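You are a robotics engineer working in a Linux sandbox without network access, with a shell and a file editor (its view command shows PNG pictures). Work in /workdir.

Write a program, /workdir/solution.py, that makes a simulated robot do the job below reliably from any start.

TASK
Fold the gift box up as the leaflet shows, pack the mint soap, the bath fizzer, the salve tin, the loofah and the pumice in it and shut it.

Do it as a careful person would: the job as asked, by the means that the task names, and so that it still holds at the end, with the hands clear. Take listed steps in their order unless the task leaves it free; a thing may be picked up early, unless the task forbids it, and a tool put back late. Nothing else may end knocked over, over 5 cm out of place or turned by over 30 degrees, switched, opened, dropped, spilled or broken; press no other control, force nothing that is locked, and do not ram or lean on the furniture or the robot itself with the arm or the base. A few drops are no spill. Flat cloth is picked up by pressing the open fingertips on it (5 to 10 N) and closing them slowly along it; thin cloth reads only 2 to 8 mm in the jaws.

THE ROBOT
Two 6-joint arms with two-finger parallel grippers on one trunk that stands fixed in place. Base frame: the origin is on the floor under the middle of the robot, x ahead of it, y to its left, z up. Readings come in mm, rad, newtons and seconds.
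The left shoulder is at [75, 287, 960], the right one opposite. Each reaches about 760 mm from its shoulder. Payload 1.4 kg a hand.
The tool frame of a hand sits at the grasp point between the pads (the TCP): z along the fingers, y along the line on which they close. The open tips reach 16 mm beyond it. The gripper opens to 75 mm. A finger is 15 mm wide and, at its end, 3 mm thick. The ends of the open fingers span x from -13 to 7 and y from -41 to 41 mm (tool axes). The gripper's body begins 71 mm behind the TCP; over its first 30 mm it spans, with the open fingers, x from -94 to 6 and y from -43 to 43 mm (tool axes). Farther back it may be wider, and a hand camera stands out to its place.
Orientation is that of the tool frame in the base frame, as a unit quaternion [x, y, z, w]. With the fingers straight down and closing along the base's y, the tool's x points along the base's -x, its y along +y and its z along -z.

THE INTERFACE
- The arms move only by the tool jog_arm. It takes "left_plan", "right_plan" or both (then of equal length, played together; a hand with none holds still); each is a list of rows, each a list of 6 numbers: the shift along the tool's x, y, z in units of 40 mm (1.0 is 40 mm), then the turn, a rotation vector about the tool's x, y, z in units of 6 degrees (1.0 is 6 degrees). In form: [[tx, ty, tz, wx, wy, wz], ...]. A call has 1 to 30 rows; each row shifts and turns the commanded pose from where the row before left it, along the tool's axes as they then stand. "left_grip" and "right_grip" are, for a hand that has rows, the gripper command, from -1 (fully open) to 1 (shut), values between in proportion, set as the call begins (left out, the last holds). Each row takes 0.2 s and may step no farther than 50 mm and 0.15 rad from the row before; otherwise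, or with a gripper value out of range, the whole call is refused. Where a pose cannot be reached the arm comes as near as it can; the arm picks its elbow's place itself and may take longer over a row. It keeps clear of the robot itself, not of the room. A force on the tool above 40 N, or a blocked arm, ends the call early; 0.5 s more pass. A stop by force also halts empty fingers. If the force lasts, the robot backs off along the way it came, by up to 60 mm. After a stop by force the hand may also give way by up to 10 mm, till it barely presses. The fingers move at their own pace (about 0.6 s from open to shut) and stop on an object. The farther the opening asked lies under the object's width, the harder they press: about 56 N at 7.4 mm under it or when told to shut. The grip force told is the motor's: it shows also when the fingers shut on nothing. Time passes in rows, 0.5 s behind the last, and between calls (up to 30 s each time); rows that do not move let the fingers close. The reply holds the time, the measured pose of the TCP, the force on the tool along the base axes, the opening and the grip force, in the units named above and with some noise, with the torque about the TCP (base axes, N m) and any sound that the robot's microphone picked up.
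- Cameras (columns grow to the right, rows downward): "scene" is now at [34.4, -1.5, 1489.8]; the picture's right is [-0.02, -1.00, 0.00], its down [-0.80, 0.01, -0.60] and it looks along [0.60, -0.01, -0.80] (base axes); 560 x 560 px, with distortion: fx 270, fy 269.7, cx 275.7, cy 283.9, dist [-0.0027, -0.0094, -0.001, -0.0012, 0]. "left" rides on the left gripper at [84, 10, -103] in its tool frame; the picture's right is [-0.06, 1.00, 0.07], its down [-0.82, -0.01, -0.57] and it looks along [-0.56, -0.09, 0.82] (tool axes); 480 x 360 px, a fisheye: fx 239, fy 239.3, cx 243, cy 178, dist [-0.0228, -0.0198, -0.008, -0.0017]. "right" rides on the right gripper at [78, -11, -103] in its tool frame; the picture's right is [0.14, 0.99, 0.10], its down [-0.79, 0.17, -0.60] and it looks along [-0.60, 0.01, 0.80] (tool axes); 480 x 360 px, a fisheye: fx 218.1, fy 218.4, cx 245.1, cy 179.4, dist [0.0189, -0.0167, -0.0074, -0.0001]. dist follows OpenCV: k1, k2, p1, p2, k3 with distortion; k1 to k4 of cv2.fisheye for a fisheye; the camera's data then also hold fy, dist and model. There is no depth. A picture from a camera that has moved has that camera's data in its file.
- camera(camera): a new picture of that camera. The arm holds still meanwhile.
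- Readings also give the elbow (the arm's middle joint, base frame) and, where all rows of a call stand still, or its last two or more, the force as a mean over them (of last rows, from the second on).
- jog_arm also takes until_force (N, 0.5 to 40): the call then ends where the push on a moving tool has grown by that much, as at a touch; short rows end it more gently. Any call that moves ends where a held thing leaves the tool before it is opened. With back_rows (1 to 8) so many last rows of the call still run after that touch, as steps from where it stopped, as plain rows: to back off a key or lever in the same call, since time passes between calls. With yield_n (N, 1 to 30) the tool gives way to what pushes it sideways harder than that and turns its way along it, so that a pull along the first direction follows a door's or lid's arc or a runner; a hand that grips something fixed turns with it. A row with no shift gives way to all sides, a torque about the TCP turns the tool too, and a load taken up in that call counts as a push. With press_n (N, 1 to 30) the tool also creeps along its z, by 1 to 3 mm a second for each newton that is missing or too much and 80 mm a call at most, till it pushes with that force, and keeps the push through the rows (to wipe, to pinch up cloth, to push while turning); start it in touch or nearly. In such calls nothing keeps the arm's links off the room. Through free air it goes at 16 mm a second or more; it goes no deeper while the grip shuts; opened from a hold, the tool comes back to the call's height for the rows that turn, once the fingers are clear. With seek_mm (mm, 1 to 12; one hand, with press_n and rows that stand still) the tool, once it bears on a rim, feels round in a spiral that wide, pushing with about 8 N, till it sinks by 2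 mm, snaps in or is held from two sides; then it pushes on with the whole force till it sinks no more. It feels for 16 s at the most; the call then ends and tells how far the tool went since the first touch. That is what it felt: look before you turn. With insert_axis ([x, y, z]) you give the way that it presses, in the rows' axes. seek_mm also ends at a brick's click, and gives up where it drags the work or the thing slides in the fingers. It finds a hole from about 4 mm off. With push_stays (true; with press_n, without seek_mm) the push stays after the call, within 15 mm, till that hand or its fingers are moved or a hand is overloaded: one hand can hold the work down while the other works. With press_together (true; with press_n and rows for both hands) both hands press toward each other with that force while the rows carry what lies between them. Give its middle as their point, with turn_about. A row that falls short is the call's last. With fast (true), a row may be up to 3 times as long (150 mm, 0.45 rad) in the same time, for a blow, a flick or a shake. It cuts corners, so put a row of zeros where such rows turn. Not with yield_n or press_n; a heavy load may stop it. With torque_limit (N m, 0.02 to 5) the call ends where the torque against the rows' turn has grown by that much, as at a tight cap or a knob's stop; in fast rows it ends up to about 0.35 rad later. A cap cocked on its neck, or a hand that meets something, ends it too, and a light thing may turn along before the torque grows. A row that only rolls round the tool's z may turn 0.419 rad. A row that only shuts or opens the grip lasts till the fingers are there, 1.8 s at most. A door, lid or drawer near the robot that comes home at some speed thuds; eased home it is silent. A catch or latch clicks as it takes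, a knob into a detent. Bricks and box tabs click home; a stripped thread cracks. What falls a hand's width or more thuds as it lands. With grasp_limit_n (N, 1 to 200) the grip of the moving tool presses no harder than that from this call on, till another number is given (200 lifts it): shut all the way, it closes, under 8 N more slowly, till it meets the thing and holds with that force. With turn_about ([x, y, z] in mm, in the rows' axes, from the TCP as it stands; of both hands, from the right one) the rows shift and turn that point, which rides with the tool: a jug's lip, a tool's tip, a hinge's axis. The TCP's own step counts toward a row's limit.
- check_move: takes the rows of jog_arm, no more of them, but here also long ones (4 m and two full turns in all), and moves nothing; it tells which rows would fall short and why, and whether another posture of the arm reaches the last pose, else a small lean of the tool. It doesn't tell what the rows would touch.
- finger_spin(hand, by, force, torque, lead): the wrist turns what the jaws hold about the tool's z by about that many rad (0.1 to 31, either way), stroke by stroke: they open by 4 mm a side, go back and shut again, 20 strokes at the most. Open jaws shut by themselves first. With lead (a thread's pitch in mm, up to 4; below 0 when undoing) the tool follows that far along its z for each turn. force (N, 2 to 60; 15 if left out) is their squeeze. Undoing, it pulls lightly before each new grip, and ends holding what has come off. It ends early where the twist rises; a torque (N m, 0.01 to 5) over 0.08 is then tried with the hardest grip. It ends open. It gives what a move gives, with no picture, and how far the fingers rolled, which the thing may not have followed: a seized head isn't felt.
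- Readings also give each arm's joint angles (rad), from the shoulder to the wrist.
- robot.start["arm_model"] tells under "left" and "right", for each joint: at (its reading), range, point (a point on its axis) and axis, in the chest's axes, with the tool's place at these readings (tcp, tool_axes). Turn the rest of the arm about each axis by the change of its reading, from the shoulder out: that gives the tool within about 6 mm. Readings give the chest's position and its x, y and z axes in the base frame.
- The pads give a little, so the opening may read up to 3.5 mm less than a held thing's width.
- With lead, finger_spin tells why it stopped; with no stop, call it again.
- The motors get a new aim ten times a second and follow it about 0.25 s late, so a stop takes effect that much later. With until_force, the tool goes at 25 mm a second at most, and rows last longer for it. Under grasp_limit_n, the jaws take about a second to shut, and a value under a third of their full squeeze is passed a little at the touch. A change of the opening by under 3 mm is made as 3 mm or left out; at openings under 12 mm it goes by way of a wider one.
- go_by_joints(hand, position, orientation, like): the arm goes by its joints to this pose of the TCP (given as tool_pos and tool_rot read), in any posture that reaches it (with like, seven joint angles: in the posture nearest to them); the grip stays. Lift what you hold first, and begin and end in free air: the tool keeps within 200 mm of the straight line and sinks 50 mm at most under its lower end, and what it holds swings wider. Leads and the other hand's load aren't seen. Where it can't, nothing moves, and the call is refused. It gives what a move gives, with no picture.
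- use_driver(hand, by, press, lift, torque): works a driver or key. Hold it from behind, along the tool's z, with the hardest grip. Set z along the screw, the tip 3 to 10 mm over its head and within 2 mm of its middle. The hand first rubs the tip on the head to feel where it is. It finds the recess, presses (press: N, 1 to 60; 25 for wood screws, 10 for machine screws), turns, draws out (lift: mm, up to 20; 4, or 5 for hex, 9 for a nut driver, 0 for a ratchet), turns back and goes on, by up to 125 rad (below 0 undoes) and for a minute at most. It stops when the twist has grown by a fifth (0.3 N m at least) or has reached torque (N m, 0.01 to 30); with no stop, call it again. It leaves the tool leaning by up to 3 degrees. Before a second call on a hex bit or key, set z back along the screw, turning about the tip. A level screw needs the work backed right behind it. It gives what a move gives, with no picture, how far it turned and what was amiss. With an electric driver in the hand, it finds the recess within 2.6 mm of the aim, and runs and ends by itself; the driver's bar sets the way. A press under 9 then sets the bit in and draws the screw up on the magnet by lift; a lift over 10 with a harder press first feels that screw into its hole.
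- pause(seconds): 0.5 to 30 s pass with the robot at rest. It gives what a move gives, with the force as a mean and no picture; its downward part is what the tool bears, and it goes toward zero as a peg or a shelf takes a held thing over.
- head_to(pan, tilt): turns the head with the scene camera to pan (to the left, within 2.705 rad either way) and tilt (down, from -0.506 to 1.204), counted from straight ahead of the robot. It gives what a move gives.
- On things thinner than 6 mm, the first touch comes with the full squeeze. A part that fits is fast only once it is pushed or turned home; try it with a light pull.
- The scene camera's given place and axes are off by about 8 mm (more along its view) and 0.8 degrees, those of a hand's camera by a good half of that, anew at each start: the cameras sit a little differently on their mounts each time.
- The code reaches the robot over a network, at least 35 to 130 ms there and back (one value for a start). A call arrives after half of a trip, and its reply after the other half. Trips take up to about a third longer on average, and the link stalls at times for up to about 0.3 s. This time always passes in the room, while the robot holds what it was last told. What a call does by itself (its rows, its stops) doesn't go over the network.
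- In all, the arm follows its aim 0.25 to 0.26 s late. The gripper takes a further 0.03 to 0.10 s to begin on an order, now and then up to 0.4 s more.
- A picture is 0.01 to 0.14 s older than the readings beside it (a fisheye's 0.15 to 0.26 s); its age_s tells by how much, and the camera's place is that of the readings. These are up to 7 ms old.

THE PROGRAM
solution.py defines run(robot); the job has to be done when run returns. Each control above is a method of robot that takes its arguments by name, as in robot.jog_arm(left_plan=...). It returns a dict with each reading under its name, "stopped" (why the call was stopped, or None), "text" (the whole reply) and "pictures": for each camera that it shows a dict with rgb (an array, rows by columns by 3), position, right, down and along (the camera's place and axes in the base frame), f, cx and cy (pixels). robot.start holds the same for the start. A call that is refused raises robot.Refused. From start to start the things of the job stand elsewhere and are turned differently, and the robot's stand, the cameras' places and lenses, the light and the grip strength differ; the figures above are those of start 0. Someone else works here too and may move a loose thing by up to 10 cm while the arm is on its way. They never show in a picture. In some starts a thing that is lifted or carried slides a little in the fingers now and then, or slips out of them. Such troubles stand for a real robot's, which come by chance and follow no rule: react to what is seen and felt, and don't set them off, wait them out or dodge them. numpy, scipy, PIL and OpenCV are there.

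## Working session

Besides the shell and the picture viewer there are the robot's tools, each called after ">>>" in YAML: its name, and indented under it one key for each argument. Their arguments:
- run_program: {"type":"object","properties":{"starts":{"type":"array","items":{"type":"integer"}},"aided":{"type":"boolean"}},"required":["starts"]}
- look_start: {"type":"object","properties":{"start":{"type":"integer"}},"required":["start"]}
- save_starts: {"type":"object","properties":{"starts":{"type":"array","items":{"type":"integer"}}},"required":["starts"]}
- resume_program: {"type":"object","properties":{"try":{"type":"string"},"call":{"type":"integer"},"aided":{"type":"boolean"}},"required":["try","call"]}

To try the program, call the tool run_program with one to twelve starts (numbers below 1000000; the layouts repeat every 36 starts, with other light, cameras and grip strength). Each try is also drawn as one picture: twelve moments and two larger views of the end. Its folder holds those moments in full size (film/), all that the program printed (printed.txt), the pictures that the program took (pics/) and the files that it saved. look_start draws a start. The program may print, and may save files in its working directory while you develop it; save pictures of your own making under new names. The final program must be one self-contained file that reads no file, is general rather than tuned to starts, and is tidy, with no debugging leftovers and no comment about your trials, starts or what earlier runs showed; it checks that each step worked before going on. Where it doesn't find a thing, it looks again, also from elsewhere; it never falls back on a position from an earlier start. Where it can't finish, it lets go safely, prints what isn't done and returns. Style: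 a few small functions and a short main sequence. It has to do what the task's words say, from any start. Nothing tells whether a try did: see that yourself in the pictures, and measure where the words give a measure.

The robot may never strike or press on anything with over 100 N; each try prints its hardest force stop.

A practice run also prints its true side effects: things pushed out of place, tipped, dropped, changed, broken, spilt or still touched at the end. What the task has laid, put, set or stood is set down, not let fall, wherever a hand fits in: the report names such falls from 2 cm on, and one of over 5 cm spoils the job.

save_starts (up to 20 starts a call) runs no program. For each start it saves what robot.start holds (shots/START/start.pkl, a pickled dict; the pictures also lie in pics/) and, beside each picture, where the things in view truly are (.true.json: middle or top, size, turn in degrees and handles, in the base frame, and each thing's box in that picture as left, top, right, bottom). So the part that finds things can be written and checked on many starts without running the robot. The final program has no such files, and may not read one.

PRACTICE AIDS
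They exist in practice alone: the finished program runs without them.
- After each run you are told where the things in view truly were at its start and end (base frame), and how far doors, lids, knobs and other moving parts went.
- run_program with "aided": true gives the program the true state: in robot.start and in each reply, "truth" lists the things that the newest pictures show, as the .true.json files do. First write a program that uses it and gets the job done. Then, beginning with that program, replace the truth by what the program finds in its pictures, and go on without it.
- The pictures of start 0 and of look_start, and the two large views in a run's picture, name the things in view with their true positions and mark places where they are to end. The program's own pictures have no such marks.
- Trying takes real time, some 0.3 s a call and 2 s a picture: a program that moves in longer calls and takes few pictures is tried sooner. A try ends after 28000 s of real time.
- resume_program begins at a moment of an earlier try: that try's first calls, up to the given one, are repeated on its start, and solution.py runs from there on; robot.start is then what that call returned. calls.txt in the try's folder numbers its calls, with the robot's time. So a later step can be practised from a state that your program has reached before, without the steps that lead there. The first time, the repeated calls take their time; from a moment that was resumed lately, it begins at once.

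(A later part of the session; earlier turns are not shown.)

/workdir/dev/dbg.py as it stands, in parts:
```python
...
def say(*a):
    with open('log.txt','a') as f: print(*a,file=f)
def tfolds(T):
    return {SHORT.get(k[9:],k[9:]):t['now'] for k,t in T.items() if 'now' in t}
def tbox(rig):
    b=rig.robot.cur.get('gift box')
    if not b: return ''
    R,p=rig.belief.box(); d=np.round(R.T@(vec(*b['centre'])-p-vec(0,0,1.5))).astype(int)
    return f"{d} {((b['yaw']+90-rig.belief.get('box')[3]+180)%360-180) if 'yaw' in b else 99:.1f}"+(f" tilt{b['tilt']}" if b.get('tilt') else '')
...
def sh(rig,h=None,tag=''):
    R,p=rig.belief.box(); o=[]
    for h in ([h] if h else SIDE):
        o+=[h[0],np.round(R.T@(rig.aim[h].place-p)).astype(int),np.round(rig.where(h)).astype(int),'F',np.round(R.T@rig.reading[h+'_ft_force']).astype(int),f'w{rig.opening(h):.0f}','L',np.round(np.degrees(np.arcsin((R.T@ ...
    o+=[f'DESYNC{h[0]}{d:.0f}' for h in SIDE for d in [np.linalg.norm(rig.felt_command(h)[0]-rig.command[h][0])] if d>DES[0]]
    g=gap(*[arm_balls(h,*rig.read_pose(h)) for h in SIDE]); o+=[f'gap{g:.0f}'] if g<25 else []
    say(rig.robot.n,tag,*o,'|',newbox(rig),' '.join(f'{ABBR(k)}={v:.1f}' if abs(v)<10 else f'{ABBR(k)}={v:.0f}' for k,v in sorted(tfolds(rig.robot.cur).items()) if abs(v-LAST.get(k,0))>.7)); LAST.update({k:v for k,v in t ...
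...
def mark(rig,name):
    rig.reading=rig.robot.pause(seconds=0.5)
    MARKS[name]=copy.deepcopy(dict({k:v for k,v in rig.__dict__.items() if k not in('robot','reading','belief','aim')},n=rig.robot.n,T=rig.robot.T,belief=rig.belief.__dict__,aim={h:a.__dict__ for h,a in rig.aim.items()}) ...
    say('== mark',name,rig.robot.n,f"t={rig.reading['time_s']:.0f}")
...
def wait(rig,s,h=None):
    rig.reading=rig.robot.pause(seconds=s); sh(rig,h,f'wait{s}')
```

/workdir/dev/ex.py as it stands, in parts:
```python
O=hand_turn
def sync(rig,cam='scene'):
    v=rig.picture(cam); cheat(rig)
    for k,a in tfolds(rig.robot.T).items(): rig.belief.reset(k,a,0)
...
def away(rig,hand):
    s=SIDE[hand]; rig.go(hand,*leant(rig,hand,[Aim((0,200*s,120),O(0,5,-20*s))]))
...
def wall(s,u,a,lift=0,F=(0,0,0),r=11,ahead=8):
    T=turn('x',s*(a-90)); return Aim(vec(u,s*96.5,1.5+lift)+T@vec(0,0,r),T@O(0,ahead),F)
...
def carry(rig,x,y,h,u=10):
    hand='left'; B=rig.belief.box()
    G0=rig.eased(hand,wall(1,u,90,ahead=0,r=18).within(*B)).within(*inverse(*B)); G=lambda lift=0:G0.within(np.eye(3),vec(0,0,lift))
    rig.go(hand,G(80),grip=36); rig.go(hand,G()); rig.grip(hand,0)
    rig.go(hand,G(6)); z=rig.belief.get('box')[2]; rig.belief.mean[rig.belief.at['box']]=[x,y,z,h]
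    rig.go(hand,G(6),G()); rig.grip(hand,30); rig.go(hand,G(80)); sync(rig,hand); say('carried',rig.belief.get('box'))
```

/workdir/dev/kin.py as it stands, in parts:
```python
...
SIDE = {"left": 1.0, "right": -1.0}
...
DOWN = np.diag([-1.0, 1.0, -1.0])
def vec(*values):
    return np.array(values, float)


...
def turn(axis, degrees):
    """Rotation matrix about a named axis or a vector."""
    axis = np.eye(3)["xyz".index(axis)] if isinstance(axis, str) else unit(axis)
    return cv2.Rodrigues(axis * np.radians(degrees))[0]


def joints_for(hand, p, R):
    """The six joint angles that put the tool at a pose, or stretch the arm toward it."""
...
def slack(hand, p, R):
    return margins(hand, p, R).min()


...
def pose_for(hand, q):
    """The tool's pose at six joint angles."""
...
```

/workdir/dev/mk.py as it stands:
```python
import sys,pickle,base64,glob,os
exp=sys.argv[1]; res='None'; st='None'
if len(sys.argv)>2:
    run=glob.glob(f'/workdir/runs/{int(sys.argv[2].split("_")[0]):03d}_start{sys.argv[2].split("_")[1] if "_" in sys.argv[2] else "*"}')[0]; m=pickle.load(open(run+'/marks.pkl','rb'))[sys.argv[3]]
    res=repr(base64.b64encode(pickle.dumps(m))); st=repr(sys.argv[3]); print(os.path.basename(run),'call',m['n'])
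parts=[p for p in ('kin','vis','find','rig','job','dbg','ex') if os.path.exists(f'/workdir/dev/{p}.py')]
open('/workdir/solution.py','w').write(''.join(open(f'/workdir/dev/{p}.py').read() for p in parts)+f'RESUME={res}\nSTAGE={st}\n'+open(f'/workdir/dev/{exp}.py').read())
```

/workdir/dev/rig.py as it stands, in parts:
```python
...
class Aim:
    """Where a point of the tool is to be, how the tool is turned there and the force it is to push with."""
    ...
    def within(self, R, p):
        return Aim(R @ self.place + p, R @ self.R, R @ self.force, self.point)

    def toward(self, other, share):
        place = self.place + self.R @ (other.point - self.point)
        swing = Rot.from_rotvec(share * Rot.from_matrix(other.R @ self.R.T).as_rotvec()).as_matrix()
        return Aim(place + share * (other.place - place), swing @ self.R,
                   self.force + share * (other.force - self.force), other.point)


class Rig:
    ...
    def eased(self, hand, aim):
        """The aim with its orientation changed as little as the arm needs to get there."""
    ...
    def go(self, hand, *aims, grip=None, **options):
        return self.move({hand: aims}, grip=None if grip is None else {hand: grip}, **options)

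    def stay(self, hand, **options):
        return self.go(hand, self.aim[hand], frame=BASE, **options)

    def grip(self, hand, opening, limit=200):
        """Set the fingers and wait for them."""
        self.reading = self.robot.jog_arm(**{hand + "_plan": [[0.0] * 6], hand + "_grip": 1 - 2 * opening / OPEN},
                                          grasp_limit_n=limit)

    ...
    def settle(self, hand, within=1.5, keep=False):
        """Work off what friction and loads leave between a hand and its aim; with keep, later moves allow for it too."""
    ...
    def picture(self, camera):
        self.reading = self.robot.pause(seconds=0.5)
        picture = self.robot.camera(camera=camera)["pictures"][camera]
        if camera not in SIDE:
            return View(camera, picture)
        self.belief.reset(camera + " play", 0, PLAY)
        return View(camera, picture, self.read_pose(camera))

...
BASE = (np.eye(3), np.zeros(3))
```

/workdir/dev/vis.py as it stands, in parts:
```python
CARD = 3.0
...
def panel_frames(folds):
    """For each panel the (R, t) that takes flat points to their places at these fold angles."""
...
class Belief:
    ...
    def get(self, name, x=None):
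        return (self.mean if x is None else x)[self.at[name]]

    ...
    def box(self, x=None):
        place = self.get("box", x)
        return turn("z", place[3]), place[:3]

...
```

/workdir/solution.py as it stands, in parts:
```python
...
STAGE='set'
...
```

>>> resume_program:
  try: "062_start27"
  call: 488
  aided: true

```text
start 27: the program ran to its end; ended at 791 s after 32 calls; force stops 1, the hardest at 46 N; side effects: none; picture: runs/063_start27/film.png
truly, at the start (base frame, mm): gift box middle [368.0, 120.0, 733.0], turned -84.0 degrees; mint soap middle [384.0, -274.0, 752.0], turned 57.0 degrees; gift box inside top [370.0, 121.0, 735.0], turned -84.0 degrees; bath fizzer middle [412.0, -210.0, 752.0], turned -143.0 degrees; salve tin middle [305.0, -267.0, 752.0], turned -82.0 degrees; loofah middle [333.0, -169.0, 753.0]; pumice middle [378.0, -97.0, 753.0], turned 0.0 degrees; gift box front wall middle [267.0, 110.0, 733.0], turned to -0.0 degrees (shut 90.0, open 0.0); gift box wall top middle [240.0, 107.0, 733.0], turned to -0.0 degrees (shut 90.0, open 0.0); gift box inner wall middle [212.0, 104.0, 733.0], turned to -0.0 degrees (shut 90.0, open 0.0); treats board middle [362.0, -198.0, 736.0], turned 159.0 degrees; gift box right front ear middle [279.0, -11.0, 733.0], turned to -0.0 degrees (shut 90.0, open 0.0); gift box right side middle [381.0, 0.0, 733.0], turned to 0.0 degrees (shut 90.0, open 0.0); gift box left front ear middle [253.0, 230.0, 733.0], turned to -0.0 degrees (shut 90.0, open 0.0); gift box left side middle [355.0, 241.0, 733.0], turned to 0.0 degrees (shut 90.0, open 0.0); gift box back wall middle [469.0, 131.0, 733.0], turned to -0.0 degrees (shut 90.0, open 0.0)
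truly, at the end (base frame, mm): gift box middle [277.0, -51.0, 745.0], turned -20.0 degrees; mint soap middle [384.0, -274.0, 752.0], turned 57.0 degrees; gift box inside top [277.0, -49.0, 746.0], turned -20.0 degrees; bath fizzer middle [412.0, -210.0, 752.0], turned -143.0 degrees; salve tin middle [305.0, -267.0, 752.0], turned -82.0 degrees; loofah middle [338.0, -180.0, 754.0]; pumice middle [393.0, -105.0, 753.0], turned 9.0 degrees; gift box lid flap middle [339.0, 121.0, 888.0], turned to 95.5 degrees (shut 90.0, open 0.0); gift box left lid wing middle [244.0, 115.0, 833.0], turned to 101.4 degrees (shut 90.0, open 0.0); gift box lid middle [331.0, 97.0, 820.0], turned to 17.1 degrees (shut 90.0, open 0.0); gift box right lid wing middle [414.0, 53.0, 834.0], turned to 86.4 degrees (shut 90.0, open 0.0); gift box back wall middle [309.0, 39.0, 748.0], turned to 45.1 degrees (shut 90.0, open 0.0); gift box left back ear middle [239.0, 45.0, 758.0], turned to 87.2 degrees (shut 90.0, open 0.0); gift box right back ear middle [368.0, -2.0, 758.0], turned to 87.0 degrees (shut 90.0, open 0.0); gift box wall top middle [254.0, -112.0, 804.0], turned to 91.7 degrees (shut 90.0, open 0.0); gift box left side middle [187.0, -14.0, 769.0], turned to 90.6 degrees (shut 90.0, open 0.0)
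truly, parts that move: gift box front wall turns from 90 (shut) to 0 (open) degrees: -0 at the start, -0 to 90.4 on the way, 89.4 at the end; gift box wall top turns from 90 (shut) to 0 (open) degrees: -0 at the start, -0 to 92 on the way, 91.7 at the end; gift box inner wall turns from 90 (shut) to 0 (open) degrees: -0 at the start, -0 to -0 on the way, -0 at the end; gift box right front ear turns from 90 (shut) to 0 (open) degrees: -0 at the start, -0 to 89.6 on the way, 89.5 at the end; gift box right side turns from 90 (shut) to 0 (open) degrees: 0 at the start, 0 to 90.1 on the way, 90 at the end; gift box left front ear turns from 90 (shut) to 0 (open) degrees: -0 at the start, -0 to 89.8 on the way, 89.5 at the end; gift box left side turns from 90 (shut) to 0 (open) degrees: 0 at the start, 0 to 90.6 on the way, 90.6 at the end; gift box back wall turns from 90 (shut) to 0 (open) degrees: -0 at the start, -0 to 91.3 on the way, 45.1 at the end
```

```bash
cd /workdir && dev/L
```

```text
494 l [52 30 175] [50 28 172] F [4 -2 1] w0 L [7 -10] | [1 -2 0] -0.6 flap=86 front=90 lfe=90 lw=102 lid=14 rbe=90 rs=90 rw=98 top=89
== mark up 495 t=757
496 l [52 30 175] [49 28 172] F [2 -2 0] w0 L [7 -10] r [-73 -45 22] [-80 -49 14] F [0 1 1] w23 L [-1 29] | [-12 -3 -1] 2.4 flap=95 front=89 lid=8.5 top=88
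497 r [-78 -45 30] [-102 -58 6] F [-7 -3 14] w24 L [37 28] | [-30 -4 29] 3.4 tilt22 back=68 flap=98 lbe=88 lid=3.9
497 l [52 30 175] [48 29 172] F [2 -1 3] w0 L [6 -10] | 
== mark half 498 t=761
 !! 499 stopped stopped in row 4 (right hand): the held thing left the tool; the commanded pose is now the measured one
499 l [14 34 173] [14 34 173] F [-1 0 -1] w0 L [5 -11] | [-37 3 34] 10.4 tilt27 back=75
500 l [-9 30 143] [-12 34 140] F [2 1 1] w0 L [4 -10] | [-47 10 37] 17.4 tilt30 back=86 lbe=89 lid=3.1
502 l [-9 30 143] [-13 34 140] F [1 0 1] w0 L [4 -10] | rfe=90
503 l [-30 30 117] [-16 35 123] F [5 1 8] w0 L [7 -12] | [-54 14 38] 22.4 tilt31 back=90 lid=2.1
504 l [-40 30 98] [-8 35 113] F [5 3 8] w0 L [10 -12] | [-52 13 32] 21.4 tilt26 lbe=91 rbe=91
506 l [-40 30 98] [-8 35 113] F [4 3 9] w0 L [10 -12] | 
507 l [-45 30 81] [1 31 105] F [4 4 14] w0 L [13 -12] | [-48 10 28] 19.4 tilt22 lbe=94 lid=5.3 rbe=94
508 l [-48 30 68] [9 25 99] F [4 4 16] w0 L [14 -14] | [-44 6 25] 15.4 tilt19 lbe=100 lid=9.8 rbe=100
509 l [-50 30 52] [17 20 88] F [5 6 22] w0 L [16 -14] | [-38 3 20] 12.4 tilt15 back=91 lbe=110 lid=16 rbe=110 top=89
510 l [-50 30 52] [17 20 83] F [4 4 26] w0 L [16 -14] | [-38 1 19] 11.4 tilt15 lbe=111 lid=17
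513 wait3 l [-50 30 52] [18 19 81] F [5 4 25] w0 L [16 -14] | [-37 0 18] 10.4 tilt14 
514 r [-98 -45 50] [-125 -68 11] F [6 3 -3] w28 L [32 28] | [-60 -8 12] 10.4 tilt10 lid=18
 !! 515 stopped stopped in row 18 (right hand): the force on the tool passed its limit at 46 N (the readings are from after the stop); the commanded pose is now the measured one
515 r [-143 -111 160] [-143 -111 160] F [8 2 0] w24 L [-25 25] gap24 | [-98 -98 72] -21.6 tilt42 flap=134 lid=41 rw=86 top=92
516 l [-50 30 52] [-75 52 58] F [-1 2 3] w0 L [-4 -9] | [-177 -159 11] 45.4 tilt9 back=48 flap=96 lbe=87 ls=91 lid=20 rbe=87
517 l [-50 30 132] [-72 50 131] F [0 0 -2] w0 L [-5 -8] | back=45 lid=17
518 wait3 l [-50 30 132] [-72 50 132] F [0 0 -1] w0 L [-5 -8] | 
520 l [-50 30 132] [-72 50 132] F [0 1 -1] w0 L [-5 -8] | 
```

```bash
cd /workdir
cat > dev/e13.py <<'E'
def main(rig):
    h='left'; DES[0]=80
    b0=tfolds(rig.robot.T)['back']
    V=lambda r=0,v=0:Aim((-73,-66+v,36+r),O(90,42))
    def P(b,l,lean=10,off=0,F=0,D=0,r=250,lift=0):
        R,t=panel_frames({'back':b,'lid':l})['lid']; Rh=O(-10-l*.4,lean,-8)
        if b+l-90<lean: return Aim(R@vec(270,20,0)+t+(off,0,lift),Rh,(-F,0,-D),(6,0,-2))
        return Aim(R@vec(r,20,0)+t+(off,0,lift),Rh,R@vec(0,0,F)-(0,0,D),(3,0,16))
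    if STAGE=='set':
        VERB[0]=0; rig.go('right',V(70),V(),grip=36); rig.grip('right',0,25)
        rig.go(h,P(b0,0,off=15,lift=70),P(b0,0,off=15),grip=0)
        rig.go(h,*[P(b,0,F=3) for b in np.linspace(b0+5,60,3)],speed=80); VERB[0]=1
        rig.go(h,P(75,0,F=2),P(90,0,F=1.5),P(90,12,F=1.5),speed=80)
        for l in (30,42,50): rig.go(h,P(88,l,F=1,D=.5),speed=60)
        wait(rig,5); rig.picture('right'); sh(rig,h)
        mark(rig,'half')
    rig.grip('right',20); sh(rig); rig.go('right',V(35,-35),V(50,-120)); sh(rig,h); rig.picture('right')
    for l in (60,70,78,84):
        rig.go(h,P(89,l,F=1,D=1),speed=60)
    rig.go(h,P(90,90,D=5)); rig.picture('right'); sh(rig,h); rig.go(h,P(90,90,D=15)); wait(rig,3,h)
    rig.go(h,P(90,90)); rig.go(h,P(90,90,lift=80)); wait(rig,3,h); rig.picture('right'); sh(rig,h)
E
python3 dev/mk.py e13 62_27 set
```

```text
062_start27 call 488
```

>>> resume_program:
  try: "062_start27"
  call: 488
  aided: true

```text
start 27: the program ran to its end; ended at 786 s after 30 calls; force stops 0; side effects: gb front is still touched; gb lid is still touched; picture: runs/064_start27/film.png
truly, at the start (base frame, mm): gift box middle [368.0, 120.0, 733.0], turned -84.0 degrees; mint soap middle [384.0, -274.0, 752.0], turned 57.0 degrees; gift box inside top [370.0, 121.0, 735.0], turned -84.0 degrees; bath fizzer middle [412.0, -210.0, 752.0], turned -143.0 degrees; salve tin middle [305.0, -267.0, 752.0], turned -82.0 degrees; loofah middle [333.0, -169.0, 753.0]; pumice middle [378.0, -97.0, 753.0], turned 0.0 degrees; gift box front wall middle [267.0, 110.0, 733.0], turned to -0.0 degrees (shut 90.0, open 0.0); gift box wall top middle [240.0, 107.0, 733.0], turned to -0.0 degrees (shut 90.0, open 0.0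); gift box inner wall middle [212.0, 104.0, 733.0], turned to -0.0 degrees (shut 90.0, open 0.0); treats board middle [362.0, -198.0, 736.0], turned 159.0 degrees; gift box right front ear middle [279.0, -11.0, 733.0], turned to -0.0 degrees (shut 90.0, open 0.0); gift box right side middle [381.0, 0.0, 733.0], turned to 0.0 degrees (shut 90.0, open 0.0); gift box left front ear middle [253.0, 230.0, 733.0], turned to -0.0 degrees (shut 90.0, open 0.0); gift box left side middle [355.0, 241.0, 733.0], turned to 0.0 degrees (shut 90.0, open 0.0); gift box back wall middle [469.0, 131.0, 733.0], turned to -0.0 degrees (shut 90.0, open 0.0)
truly, at the end (base frame, mm): gift box middle [203.0, 26.0, 733.0], turned -43.0 degrees; mint soap middle [384.0, -274.0, 752.0], turned 57.0 degrees; gift box inside top [204.0, 27.0, 735.0], turned -43.0 degrees; bath fizzer middle [412.0, -210.0, 752.0], turned -143.0 degrees; salve tin middle [305.0, -267.0, 752.0], turned -82.0 degrees; loofah middle [333.0, -169.0, 753.0]; pumice middle [378.0, -97.0, 753.0], turned 0.0 degrees; gift box lid flap middle [311.0, 143.0, 891.0], turned to 99.2 degrees (shut 90.0, open 0.0); gift box lid middle [304.0, 136.0, 821.0], turned to 39.6 degrees (shut 90.0, open 0.0); gift box left lid wing middle [229.0, 184.0, 831.0], turned to 101.5 degrees (shut 90.0, open 0.0); gift box right lid wing middle [360.0, 63.0, 831.0], turned to 97.7 degrees (shut 90.0, open 0.0); gift box right side middle [274.0, -40.0, 758.0], turned to 90.1 degrees (shut 90.0, open 0.0); gift box right back ear middle [304.0, 34.0, 758.0], turned to 87.4 degrees (shut 90.0, open 0.0); gift box back wall middle [270.0, 98.0, 744.0], turned to 26.4 degrees (shut 90.0, open 0.0); gift box left back ear middle [203.0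, 127.0, 757.0], turned to 86.9 degrees (shut 90.0, open 0.0); treats board middle [362.0, -198.0, 736.0], turned 159.0 degrees
truly, parts that move: gift box front wall turns from 90 (shut) to 0 (open) degrees: -0 at the start, -0 to 90.4 on the way, 89.4 at the end; gift box wall top turns from 90 (shut) to 0 (open) degrees: -0 at the start, -0 to 89.3 on the way, 88.1 at the end; gift box inner wall turns from 90 (shut) to 0 (open) degrees: -0 at the start, -0 to -0 on the way, -0 at the end; gift box right front ear turns from 90 (shut) to 0 (open) degrees: -0 at the start, -0 to 89.6 on the way, 89.6 at the end; gift box right side turns from 90 (shut) to 0 (open) degrees: 0 at the start, 0 to 90.1 on the way, 90.1 at the end; gift box left front ear turns from 90 (shut) to 0 (open) degrees: -0 at the start, -0 to 89.9 on the way, 89.6 at the end; gift box left side turns from 90 (shut) to 0 (open) degrees: 0 at the start, 0 to 90.6 on the way, 90.6 at the end; gift box back wall turns from 90 (shut) to 0 (open) degrees: -0 at the start, -0 to 90.5 on the way, 26.4 at the end
```

```bash
cd /workdir && dev/L
```

```text
493 l [52 20 173] [50 19 170] F [4 -1 0] w0 L [7 -11] | [-3 -2 -1] -0.6 flap=87 front=90 lfe=90 lw=102 lid=13 rbe=90 rs=90 rw=98 top=89
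494 l [21 20 161] [25 19 158] F [5 -3 1] w0 L [6 -11] | lid=26
495 l [0 20 147] [18 15 151] F [5 -1 2] w0 L [9 -13] | lid=30
496 l [-13 20 135] [19 12 146] F [4 0 4] w0 L [12 -14] | back=90
497 wait5 l [-13 20 135] [19 12 146] F [5 1 4] w0 L [11 -14] r [-73 -66 36] [-77 -67 37] F [-1 0 2] w9 L [0 42] | 
499 l [-13 20 135] [19 12 146] F [5 0 5] w0 L [11 -14] | 
== mark half 500 t=766
501 l [-13 20 135] [2 19 138] F [3 0 2] w0 L [8 -12] r [-73 -66 36] [-80 -68 35] F [0 0 0] w20 L [-1 42] | [-27 7 -1] 16.4 flap=90 front=89 lid=29 top=88
502 r [-73 -186 86] [-76 -189 81] F [-2 0 -1] w20 L [-1 42] | [-64 -5 -1] 18.4 back=83 lbe=89 ls=91 lid=21 rbe=89
502 l [-13 20 135] [-3 19 138] F [1 0 2] w0 L [7 -12] | 
505 l [-28 20 116] [-30 25 112] F [-3 3 0] w0 L [3 -11] | [-186 -49 -1] 22.4 back=55 lbe=88 lid=16 rbe=88 rfe=90
506 l [-38 20 97] [-38 23 95] F [-2 4 0] w0 L [3 -12] | [-203 -56 -1] 23.4 back=51
507 l [-43 20 80] [-32 16 87] F [3 1 8] w0 L [4 -14] | [-213 -60 -1] 22.4 back=42 flap=96 lbe=87 lid=22
508 l [-46 20 68] [-25 10 79] F [5 2 9] w0 L [5 -15] | [-215 -63 -1] 21.4 back=29 flap=97 lid=35
509 l [-48 20 52] [-24 10 58] F [6 1 7] w0 L [5 -15] | back=0.0 lid=66
511 l [-48 20 52] [-24 10 58] F [5 1 7] w0 L [5 -15] | 
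512 l [-48 20 52] [-18 13 56] F [9 -1 13] w0 L [7 -14] | flap=100 lid=64
513 wait3 l [-48 20 52] [-18 14 56] F [7 1 13] w0 L [7 -14] | 
514 l [-48 20 52] [-25 9 59] F [3 3 3] w0 L [6 -15] | lid=67
515 l [-48 20 132] [-45 22 128] F [0 -1 -2] w0 L [2 -12] | [-212 -59 -1] 22.4 back=26 lid=40
516 wait3 l [-48 20 132] [-45 22 128] F [2 0 -1] w0 L [2 -12] | 
518 l [-48 20 132] [-45 22 128] F [2 1 0] w0 L [2 -12] | 
```

```bash
cd /workdir && dev/F 064 2 3 4 5 6 7; cp /tmp/a.png /tmp/b.png; dev/P - 0 1
```

```text
['00_738s', '01_738s', '02_738s', '03_779s', '04_779s', '05_779s', '06_779s', '07_779s', '08_779s', '09_786s', '10_786s', '11_786s']
```

View /tmp/b.png

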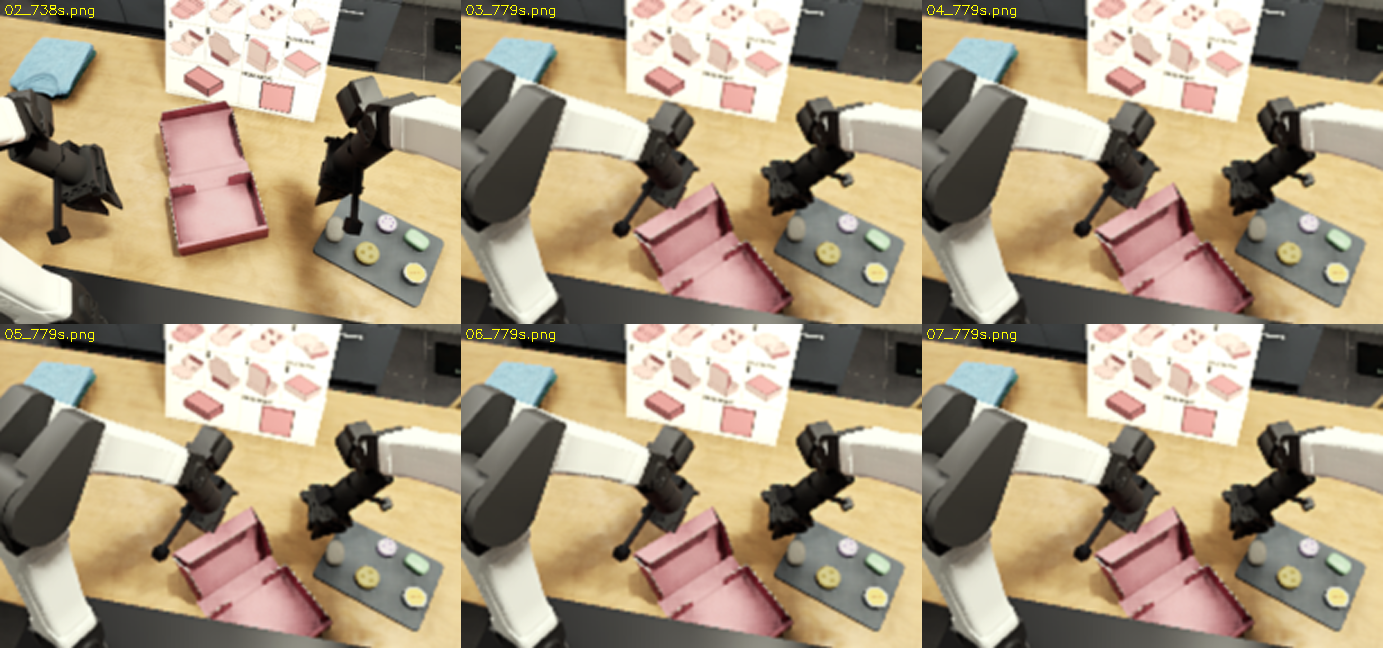

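View /tmp/a.png

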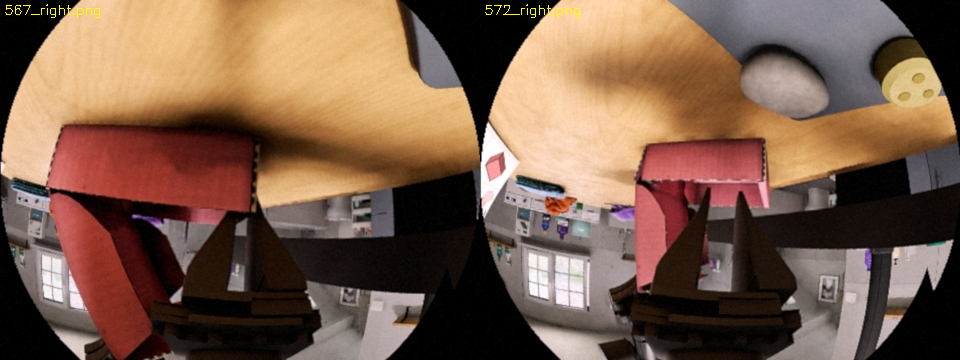

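```bash
cd /workdir
cat >> dev/ex.py <<'E'
class Treat:
    def __init__(s,place,yaw,length,width): s.place,s.yaw,s.length,s.width=vec(*place),yaw,length,width
    def room(s,points):
        d=(points-s.place)@turn('z',s.yaw)
        return np.hypot(np.maximum(abs(d[...,0])-(s.length-s.width)/2,0),d[...,1])-s.width/2
def finger_points(aim,opening):
    z=np.arange(16,-60,-5.); t=np.interp(-z,(-16,8,28,48),(3,5.5,14,23))
    pts=np.concatenate([np.c_[x+0*z,s*(opening/2+t),z] for x in (6,z-21) for s in (1,-1)])
    return (pts-aim.point)@aim.R.T+aim.place
def clearance(points,others,top):
    low=points[points[:,2]<top]
    return min([o.room(low).min() for o in others]+[20])
def plan_transfer(rig,t,others,packed,spot):
    B=rig.belief.box(); best=(-1e9,); rnd=t.length-t.width<6
    for hand in SIDE:
        for lean in (0,12,24,35):
            picks=[]
            for yaw in (range(0,360,20) if rnd else (t.yaw,t.yaw+180)):
                a=Aim(t.place+(0,0,13),O(yaw,lean),point=(0,0,6))
                picks.append((min(slack(hand,a.place-a.R@a.point,a.R)-8,slack(hand,a.place-a.R@a.point+(0,0,65),a.R)-8,6)+min(clearance(finger_points(a,t.width+22),others,t.place[2]+26),4),a))
            ps,pick=max(picks,key=lambda p:p[0])
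            for yaw in range(0,360,10):
                goal=spot(yaw); a=Aim(goal.place+(0,0,13),O(yaw,lean),point=(0,0,6)); b=a.within(*B)
                pts=finger_points(a,t.width+8); low=pts[pts[:,2]<54]
                c=min(clearance(pts,packed,28),(70-abs(low[:,0]-1.5)).min(),(95-abs(low[:,1])).min(),8)
                sc=ps+min(slack(hand,b.place-b.R@b.point,b.R)-8,slack(hand,b.place-b.R@b.point+(0,0,65),b.R)-8,6)+c-lean*.05
                if sc>best[0]: best=(sc,hand,pick,a,goal,lean,c,ps)
    return best
def pack(rig):
    T=rig.robot.T; items={}
    for n in ('pumice','mint soap','loofah','salve tin','bath fizzer'):
        t=T[n]; sz=t.get('size',[52,52,23]); items[n]=Treat((*t['centre'][:2],rig.belief.get('box')[2]+9),t.get('yaw',0),sz[0],sz[1])
    packed=[]
    for n,(su,sv) in zip(list(items),((1,1),(1,-1),(-1,1),(-1,-1),(0,0))):
        t=items.pop(n)
        def spot(yaw):
            e=abs(turn('z',yaw)[:2,0])*(t.length-t.width)/2+t.width/2
            if su: return Treat((7+su*(57-e[0]),sv*(76-e[1]),CARD),yaw,t.length,t.width)
            g=np.array([(u,v,CARD) for u in range(-26,40,3) for v in range(-30,31,3)],float)
            return Treat(g[np.argmax(np.min([p.room(g) for p in packed],0))],yaw,t.length,t.width)
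        sc,hand,pick,put,goal,lean,c,ps=plan_transfer(rig,t,list(items.values()),packed,spot)
        say(n,hand,'score',round(sc,1),'lean',lean,'clear',round(c,1),'pick',round(ps,1),'goal',goal.place,goal.yaw,'room',min([p.room(goal.place) for p in packed]+[99])-t.width/2)
        up=lambda a,h:a.within(np.eye(3),vec(0,0,h)); VERB[0]=0
        rig.go(hand,up(pick,65),up(pick,28),frame=BASE,grip=t.width+22); rig.settle(hand); rig.go(hand,pick,frame=BASE); rig.grip(hand,0,10); sh(rig,hand)
        rig.go(hand,up(pick,58),frame=BASE); rig.go(hand,up(put,64),up(put,28)); rig.settle(hand); rig.go(hand,put,speed=80); sh(rig,hand)
        rig.grip(hand,t.width+8); rig.go(hand,up(put,75)); rig.picture(hand); packed.append(goal); B=rig.belief.box(); VERB[0]=1
        say('   ->',tbox(rig),[(k[:4],np.round(B[0].T@(vec(*v['centre'])-B[1])),v.get('tilt')) for k,v in rig.robot.cur.items() if k in('pumice','mint soap','loofah','salve tin','bath fizzer') and k not in items])
E
cat > dev/e14.py <<'E'
def main(rig):
    h='left'; DES[0]=80
    VERB[0]=0; carry(rig,360,110,25); away(rig,h); rig.picture('scene'); VERB[0]=1
    pack(rig); away(rig,'right'); sync(rig,'scene')
    mark(rig,'packed')
E
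python3 dev/mk.py e14 62_27 set
```

```text
062_start27 call 488
```

>>> resume_program:
  try: "062_start27"
  call: 488
  aided: true

```text
start 27: the program crashed; ended at 753 s after 14 calls; force stops 0; side effects: none; picture: runs/065_start27/film.png
truly, at the start (base frame, mm): gift box middle [368.0, 120.0, 733.0], turned -84.0 degrees; mint soap middle [384.0, -274.0, 752.0], turned 57.0 degrees; gift box inside top [370.0, 121.0, 735.0], turned -84.0 degrees; bath fizzer middle [412.0, -210.0, 752.0], turned -143.0 degrees; salve tin middle [305.0, -267.0, 752.0], turned -82.0 degrees; loofah middle [333.0, -169.0, 753.0]; pumice middle [378.0, -97.0, 753.0], turned 0.0 degrees; gift box front wall middle [267.0, 110.0, 733.0], turned to -0.0 degrees (shut 90.0, open 0.0); gift box wall top middle [240.0, 107.0, 733.0], turned to -0.0 degrees (shut 90.0, open 0.0); gift box inner wall middle [212.0, 104.0, 733.0], turned to -0.0 degrees (shut 90.0, open 0.0); treats board middle [362.0, -198.0, 736.0], turned 159.0 degrees; gift box right front ear middle [279.0, -11.0, 733.0], turned to -0.0 degrees (shut 90.0, open 0.0); gift box right side middle [381.0, 0.0, 733.0], turned to 0.0 degrees (shut 90.0, open 0.0); gift box left front ear middle [253.0, 230.0, 733.0], turned to -0.0 degrees (shut 90.0, open 0.0); gift box left side middle [355.0, 241.0, 733.0], turned to 0.0 degrees (shut 90.0, open 0.0); gift box back wall middle [469.0, 131.0, 733.0], turned to -0.0 degrees (shut 90.0, open 0.0)
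truly, at the end (base frame, mm): gift box middle [362.0, 108.0, 733.0], turned -66.0 degrees; mint soap middle [384.0, -274.0, 752.0], turned 57.0 degrees; gift box inside top [364.0, 108.0, 735.0], turned -66.0 degrees; bath fizzer middle [412.0, -210.0, 752.0], turned -143.0 degrees; salve tin middle [305.0, -267.0, 752.0], turned -82.0 degrees; loofah middle [333.0, -169.0, 753.0]; pumice middle [378.0, -97.0, 753.0], turned 0.0 degrees; gift box right side middle [402.0, 20.0, 758.0], turned to 90.1 degrees (shut 90.0, open 0.0); gift box wall top middle [295.0, 78.0, 782.0], turned to 89.3 degrees (shut 90.0, open 0.0); gift box inner wall middle [298.0, 79.0, 758.0], turned to 89.8 degrees (shut 90.0, open 0.0); gift box front wall middle [292.0, 76.0, 758.0], turned to 89.4 degrees (shut 90.0, open 0.0); gift box right back ear middle [459.0, 76.0, 758.0], turned to 86.8 degrees (shut 90.0, open 0.0); treats board middle [362.0, -198.0, 736.0], turned 159.0 degrees; gift box back wall middle [453.0, 149.0, 742.0], turned to 19.6 degrees (shut 90.0, open 0.0); gift box left side middle [322.0, 196.0, 758.0], turned to 90.5 degrees (shut 90.0, open 0.0); gift box left back ear middle [402.0, 201.0, 758.0], turned to 86.4 degrees (shut 90.0, open 0.0)
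truly, parts that move: gift box front wall turns from 90 (shut) to 0 (open) degrees: -0 at the start, -0 to 89.4 on the way, 89.4 at the end; gift box wall top turns from 90 (shut) to 0 (open) degrees: -0 at the start, -0 to 89.3 on the way, 89.3 at the end; gift box inner wall turns from 90 (shut) to 0 (open) degrees: -0 at the start, -0 to 89.8 on the way, 89.8 at the end; gift box right front ear turns from 90 (shut) to 0 (open) degrees: -0 at the start, -0 to -0 on the way, -0 at the end; gift box right side turns from 90 (shut) to 0 (open) degrees: 0 at the start, 0 to 90.1 on the way, 90.1 at the end; gift box left front ear turns from 90 (shut) to 0 (open) degrees: -0 at the start, -0 to 89.6 on the way, 89.6 at the end; gift box left side turns from 90 (shut) to 0 (open) degrees: 0 at the start, 0 to 90.6 on the way, 90.5 at the end; gift box back wall turns from 90 (shut) to 0 (open) degrees: -0 at the start, -0 to 19.9 on the way, 19.6 at the end
Traceback (most recent call last):
  File "solution.py", line 642, in run
    try: main(rig)
         ~~~~^^^^^
  File "solution.py", line 815, in main
    pack(rig); away(rig,'right'); sync(rig,'scene')
    ~~~~^^^^^
  File "solution.py", line 806, in pack
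    rig.go(hand,up(pick,65),up(pick,28),frame=BASE,grip=t.width+22); rig.settle(hand); rig.go(hand,pick,frame=BASE); rig.grip(hand,0,10); sh(rig,hand)
                                                                     ~~~~~~~~~~^^^^^^
  File "solution.py", line 553, in settle
    self.resync(hand)
    ~~~~~~~~~~~^^^^^^
  File "solution.py", line 548, in resync
    self.reading = self.robot.go_by_joints(hand=hand, position=p.tolist(), orientation=Rot.from_matrix(R).as_quat().tolist(),
                   ~~~~~~~~~~~~~~~~~~~~~~~^^^^^^^^^^^^^^^^^^^^^^^^^^^^^^^^^^^^^^^^^^^^^^^^^^^^^^^^^^^^^^^^^^^^^^^^^^^^^^^^^^^
  File "solution.py", line 595, in f
    r=getattr(s.r,k)(**kw); s.n+=1; return s.note(r)
Refused: it found no way there; nothing moved
```

```bash
cd /workdir && dev/L; dev/P - -2 -1
```

```text
carried [359.7 109.5 732.3 24.6]
pumice left score 20.7 lean 35 clear 6.5 pick 10 goal [33.6 51.6 3.] 20 room 78.0
 !! 501 left hand out of reach, approached as far as the arm can row 12 (row 12: the arm would meet the other arm; short by 10.0 mm and 0.017 rad)
```

View /tmp/a.png

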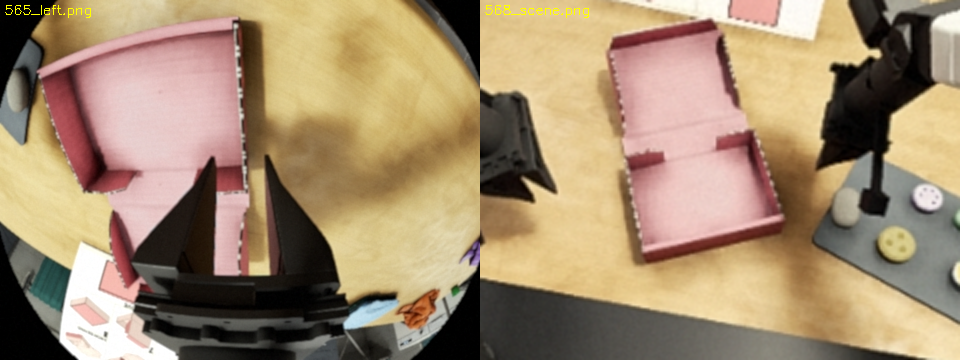

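```bash
cd /workdir && python3 - <<'E'
s=open('/workdir/dev/rig.py').read()
s=s.replace('''    def stay(''','''    def travel(self, hand, aim, frame=None, **options):
        """Go to an aim through free air, turning the wrist the way that its joints allow."""
        start, goal = self.aim[hand], self.eased(hand, aim.within(*(frame or self.belief.box())))
        q, to_q = (joints_for(hand, a.place - a.R @ a.point, a.R) for a in (start, goal))
        shares = np.linspace(0, 1, int(np.abs(to_q - q).max() / 0.5) + 2)[1:-1]
        way = [Aim(start.toward(goal, k).place, pose_for(hand, q + k * (to_q - q))[1], point=goal.point) for k in shares]
        return self.go(hand, *way, goal, frame=BASE, **options)

    def park(self, hand):
        if np.linalg.norm(self.aim[hand].place - PARK[hand].place) > 5:
            self.travel(hand, PARK[hand], BASE, speed=220)

    def stay(''')
s=s.replace('''    def toward(''','''    def shifted(self, *shift):
        return Aim(self.place + shift, self.R, self.force, self.point)

    def toward(''')
s+='''PARK = {"left": Aim((250, 560, 940), DOWN), "right": Aim((280, -480, 940), DOWN)}
'''
open('/workdir/dev/rig.py','w').write(s)
s=open('/workdir/dev/ex.py').read()
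s=s.replace("rig.go(hand,up(pick,65),up(pick,28),frame=BASE,grip=t.width+22)","rig.park('left' if hand=='right' else 'right'); rig.travel(hand,up(pick,65),BASE,grip=t.width+22); rig.go(hand,up(pick,28),frame=BASE)")
s=s.replace("rig.go(hand,up(put,64),up(put,28))","rig.travel(hand,up(put,64)); rig.go(hand,up(put,28))").replace("+c-lean*.05","+c-lean*.05-2*(hand=='left')")
open('/workdir/dev/ex.py','w').write(s)
E
python3 dev/mk.py e14 62_27 set
```

```text
062_start27 call 488
```

>>> resume_program:
  try: "062_start27"
  call: 488
  aided: true

```text
start 27: the program ran to its end; ended at 858 s after 97 calls; force stops 0; side effects: none; picture: runs/066_start27/film.png
truly, at the start (base frame, mm): gift box middle [368.0, 120.0, 733.0], turned -84.0 degrees; mint soap middle [384.0, -274.0, 752.0], turned 57.0 degrees; gift box inside top [370.0, 121.0, 735.0], turned -84.0 degrees; bath fizzer middle [412.0, -210.0, 752.0], turned -143.0 degrees; salve tin middle [305.0, -267.0, 752.0], turned -82.0 degrees; loofah middle [333.0, -169.0, 753.0]; pumice middle [378.0, -97.0, 753.0], turned 0.0 degrees; gift box front wall middle [267.0, 110.0, 733.0], turned to -0.0 degrees (shut 90.0, open 0.0); gift box wall top middle [240.0, 107.0, 733.0], turned to -0.0 degrees (shut 90.0, open 0.0); gift box inner wall middle [212.0, 104.0, 733.0], turned to -0.0 degrees (shut 90.0, open 0.0); treats board middle [362.0, -198.0, 736.0], turned 159.0 degrees; gift box right front ear middle [279.0, -11.0, 733.0], turned to -0.0 degrees (shut 90.0, open 0.0); gift box right side middle [381.0, 0.0, 733.0], turned to 0.0 degrees (shut 90.0, open 0.0); gift box left front ear middle [253.0, 230.0, 733.0], turned to -0.0 degrees (shut 90.0, open 0.0); gift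 box left side middle [355.0, 241.0, 733.0], turned to 0.0 degrees (shut 90.0, open 0.0); gift box back wall middle [469.0, 131.0, 733.0], turned to -0.0 degrees (shut 90.0, open 0.0)
truly, at the end (base frame, mm): gift box middle [360.0, 107.0, 733.0], turned -66.0 degrees; mint soap middle [414.0, 73.0, 746.0], turned 4.0 degrees; gift box inside top [362.0, 107.0, 735.0], turned -66.0 degrees; bath fizzer middle [369.0, 101.0, 745.0], turned -30.0 degrees; salve tin middle [356.0, 45.0, 745.0], turned -26.0 degrees; loofah middle [315.0, 140.0, 746.0]; pumice middle [367.0, 166.0, 747.0], turned 45.0 degrees; gift box right side middle [400.0, 19.0, 758.0], turned to 90.1 degrees (shut 90.0, open 0.0); gift box right back ear middle [457.0, 75.0, 758.0], turned to 86.8 degrees (shut 90.0, open 0.0); treats board middle [362.0, -198.0, 736.0], turned 159.0 degrees; gift box wall top middle [293.0, 77.0, 782.0], turned to 89.3 degrees (shut 90.0, open 0.0); gift box right lid wing middle [568.0, 102.0, 792.0], turned to 97.8 degrees (shut 90.0, open 0.0); gift box inner wall middle [297.0, 78.0, 758.0], turned to 89.8 degrees (shut 90.0, open 0.0); gift box front wall middle [290.0, 75.0, 758.0], turned to 89.4 degrees (shut 90.0, open 0.0); gift box back wall middle [451.0, 148.0, 742.0], turned to 19.5 degrees (shut 90.0, open 0.0); gift box lid middle [534.0, 185.0, 773.0], turned to -0.5 degrees (shut 90.0, open 0.0)
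truly, parts that move: gift box front wall turns from 90 (shut) to 0 (open) degrees: -0 at the start, -0 to 89.4 on the way, 89.4 at the end; gift box wall top turns from 90 (shut) to 0 (open) degrees: -0 at the start, -0 to 89.3 on the way, 89.3 at the end; gift box inner wall turns from 90 (shut) to 0 (open) degrees: -0 at the start, -0 to 89.8 on the way, 89.8 at the end; gift box right front ear turns from 90 (shut) to 0 (open) degrees: -0 at the start, -0 to -0 on the way, -0 at the end; gift box right side turns from 90 (shut) to 0 (open) degrees: 0 at the start, 0 to 90.1 on the way, 90.1 at the end; gift box left front ear turns from 90 (shut) to 0 (open) degrees: -0 at the start, -0 to 89.6 on the way, 89.6 at the end; gift box left side turns from 90 (shut) to 0 (open) degrees: 0 at the start, 0 to 90.6 on the way, 90.6 at the end; gift box back wall turns from 90 (shut) to 0 (open) degrees: -0 at the start, -0 to 19.9 on the way, 19.5 at the end
```

```bash
cd /workdir && dev/L; dev/P - -2 -1
```

```text
carried [357.7 108.5 732.3 24.6]
pumice right score 20.7 lean 35 clear 6.5 pick 10 goal [33.6 51.6 3.] 20 room 78.0
510 r [-67 -195 22] [-67 -196 24] F [0 -1 0] w41 L [32 -14] | [2 -2 -1] -0.6 back=20 front=89 inner=90 ls=91 rbe=87 rs=90 rw=98 top=89
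516 r [34 52 16] [35 52 23] F [-2 -2 2] w41 L [33 12] | lbe=86 lw=102
 -> [2 -2 -1] -0.6 [('pumi', array([32., 48., 15.]), 0)]
mint soap right score 20.2 lean 35 clear 5.9 pick 10 goal [38. -55.4 3.] 340 room 66.00149151454637
526 r [-135 -359 22] [-135 -360 23] F [0 0 1] w34 L [29 18] | 
531 r [38 -55 16] [38 -57 21] F [-4 -1 2] w34 L [33 -11] | 
 -> [2 -2 -1] -0.6 [('mint', array([37., -56., 14.]), 0), ('pumi', array([32., 48., 15.]), 0)]
loofah right score 17.6 lean 24 clear 2.8 pick 10 goal [-24. 50. 3.] 10 room 1.241266024313994
541 r [-138 -242 22] [-138 -243 21] F [0 0 1] w24 L [22 -10] | 
546 r [-24 50 16] [-24 50 21] F [6 3 0] w21 L [24 4] | 
 -> [2 -2 -1] -0.6 [('mint', array([37., -56., 14.]), 0), ('loof', array([-26., 46., 14.]), None), ('pumi', array([32., 48., 15.]), 0)]
salve tin right score 19.1 lean 0 clear 3.1 pick 10 goal [-27. -53. 3.] 30 room 16.08933942910099
556 r [-204 -320 22] [-205 -319 21] F [1 0 1] w45 L [0 0] | 
561 r [-27 -53 16] [-27 -54 19] F [4 2 0] w45 L [0 0] | 
 -> [2 -2 -1] -0.6 [('mint', array([37., -56., 14.]), 0), ('salv', array([-28., -57., 13.]), 0), ('loof', array([-26., 46., 14.]), None), ('pumi', array([32., 48., 15.]), 0)]
bath fizzer right score 23.4 lean 12 clear 8 pick 10 goal [7. -6. 3.] 90 room 13.554233796623578
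570 r [-83 -312 22] [-84 -313 22] F [0 0 2] w40 L [11 -5] | 
577 r [7 -6 16] [6 -6 21] F [7 2 2] w40 L [1 12] | 
 -> [2 -2 -1] -0.6 [('mint', array([37., -56., 14.]), 0), ('bath', array([7., -11., 13.]), 0), ('salv', array([-28., -57., 13.]), 0), ('loof', array([-26., 46., 14.]), None), ('pumi', array([32., 48., 15.]), 0)]
582 r [0 -200 120] [-2 -202 117] F [10 -1 1] w49 L [5 20] | 
== mark packed 585 t=858
```

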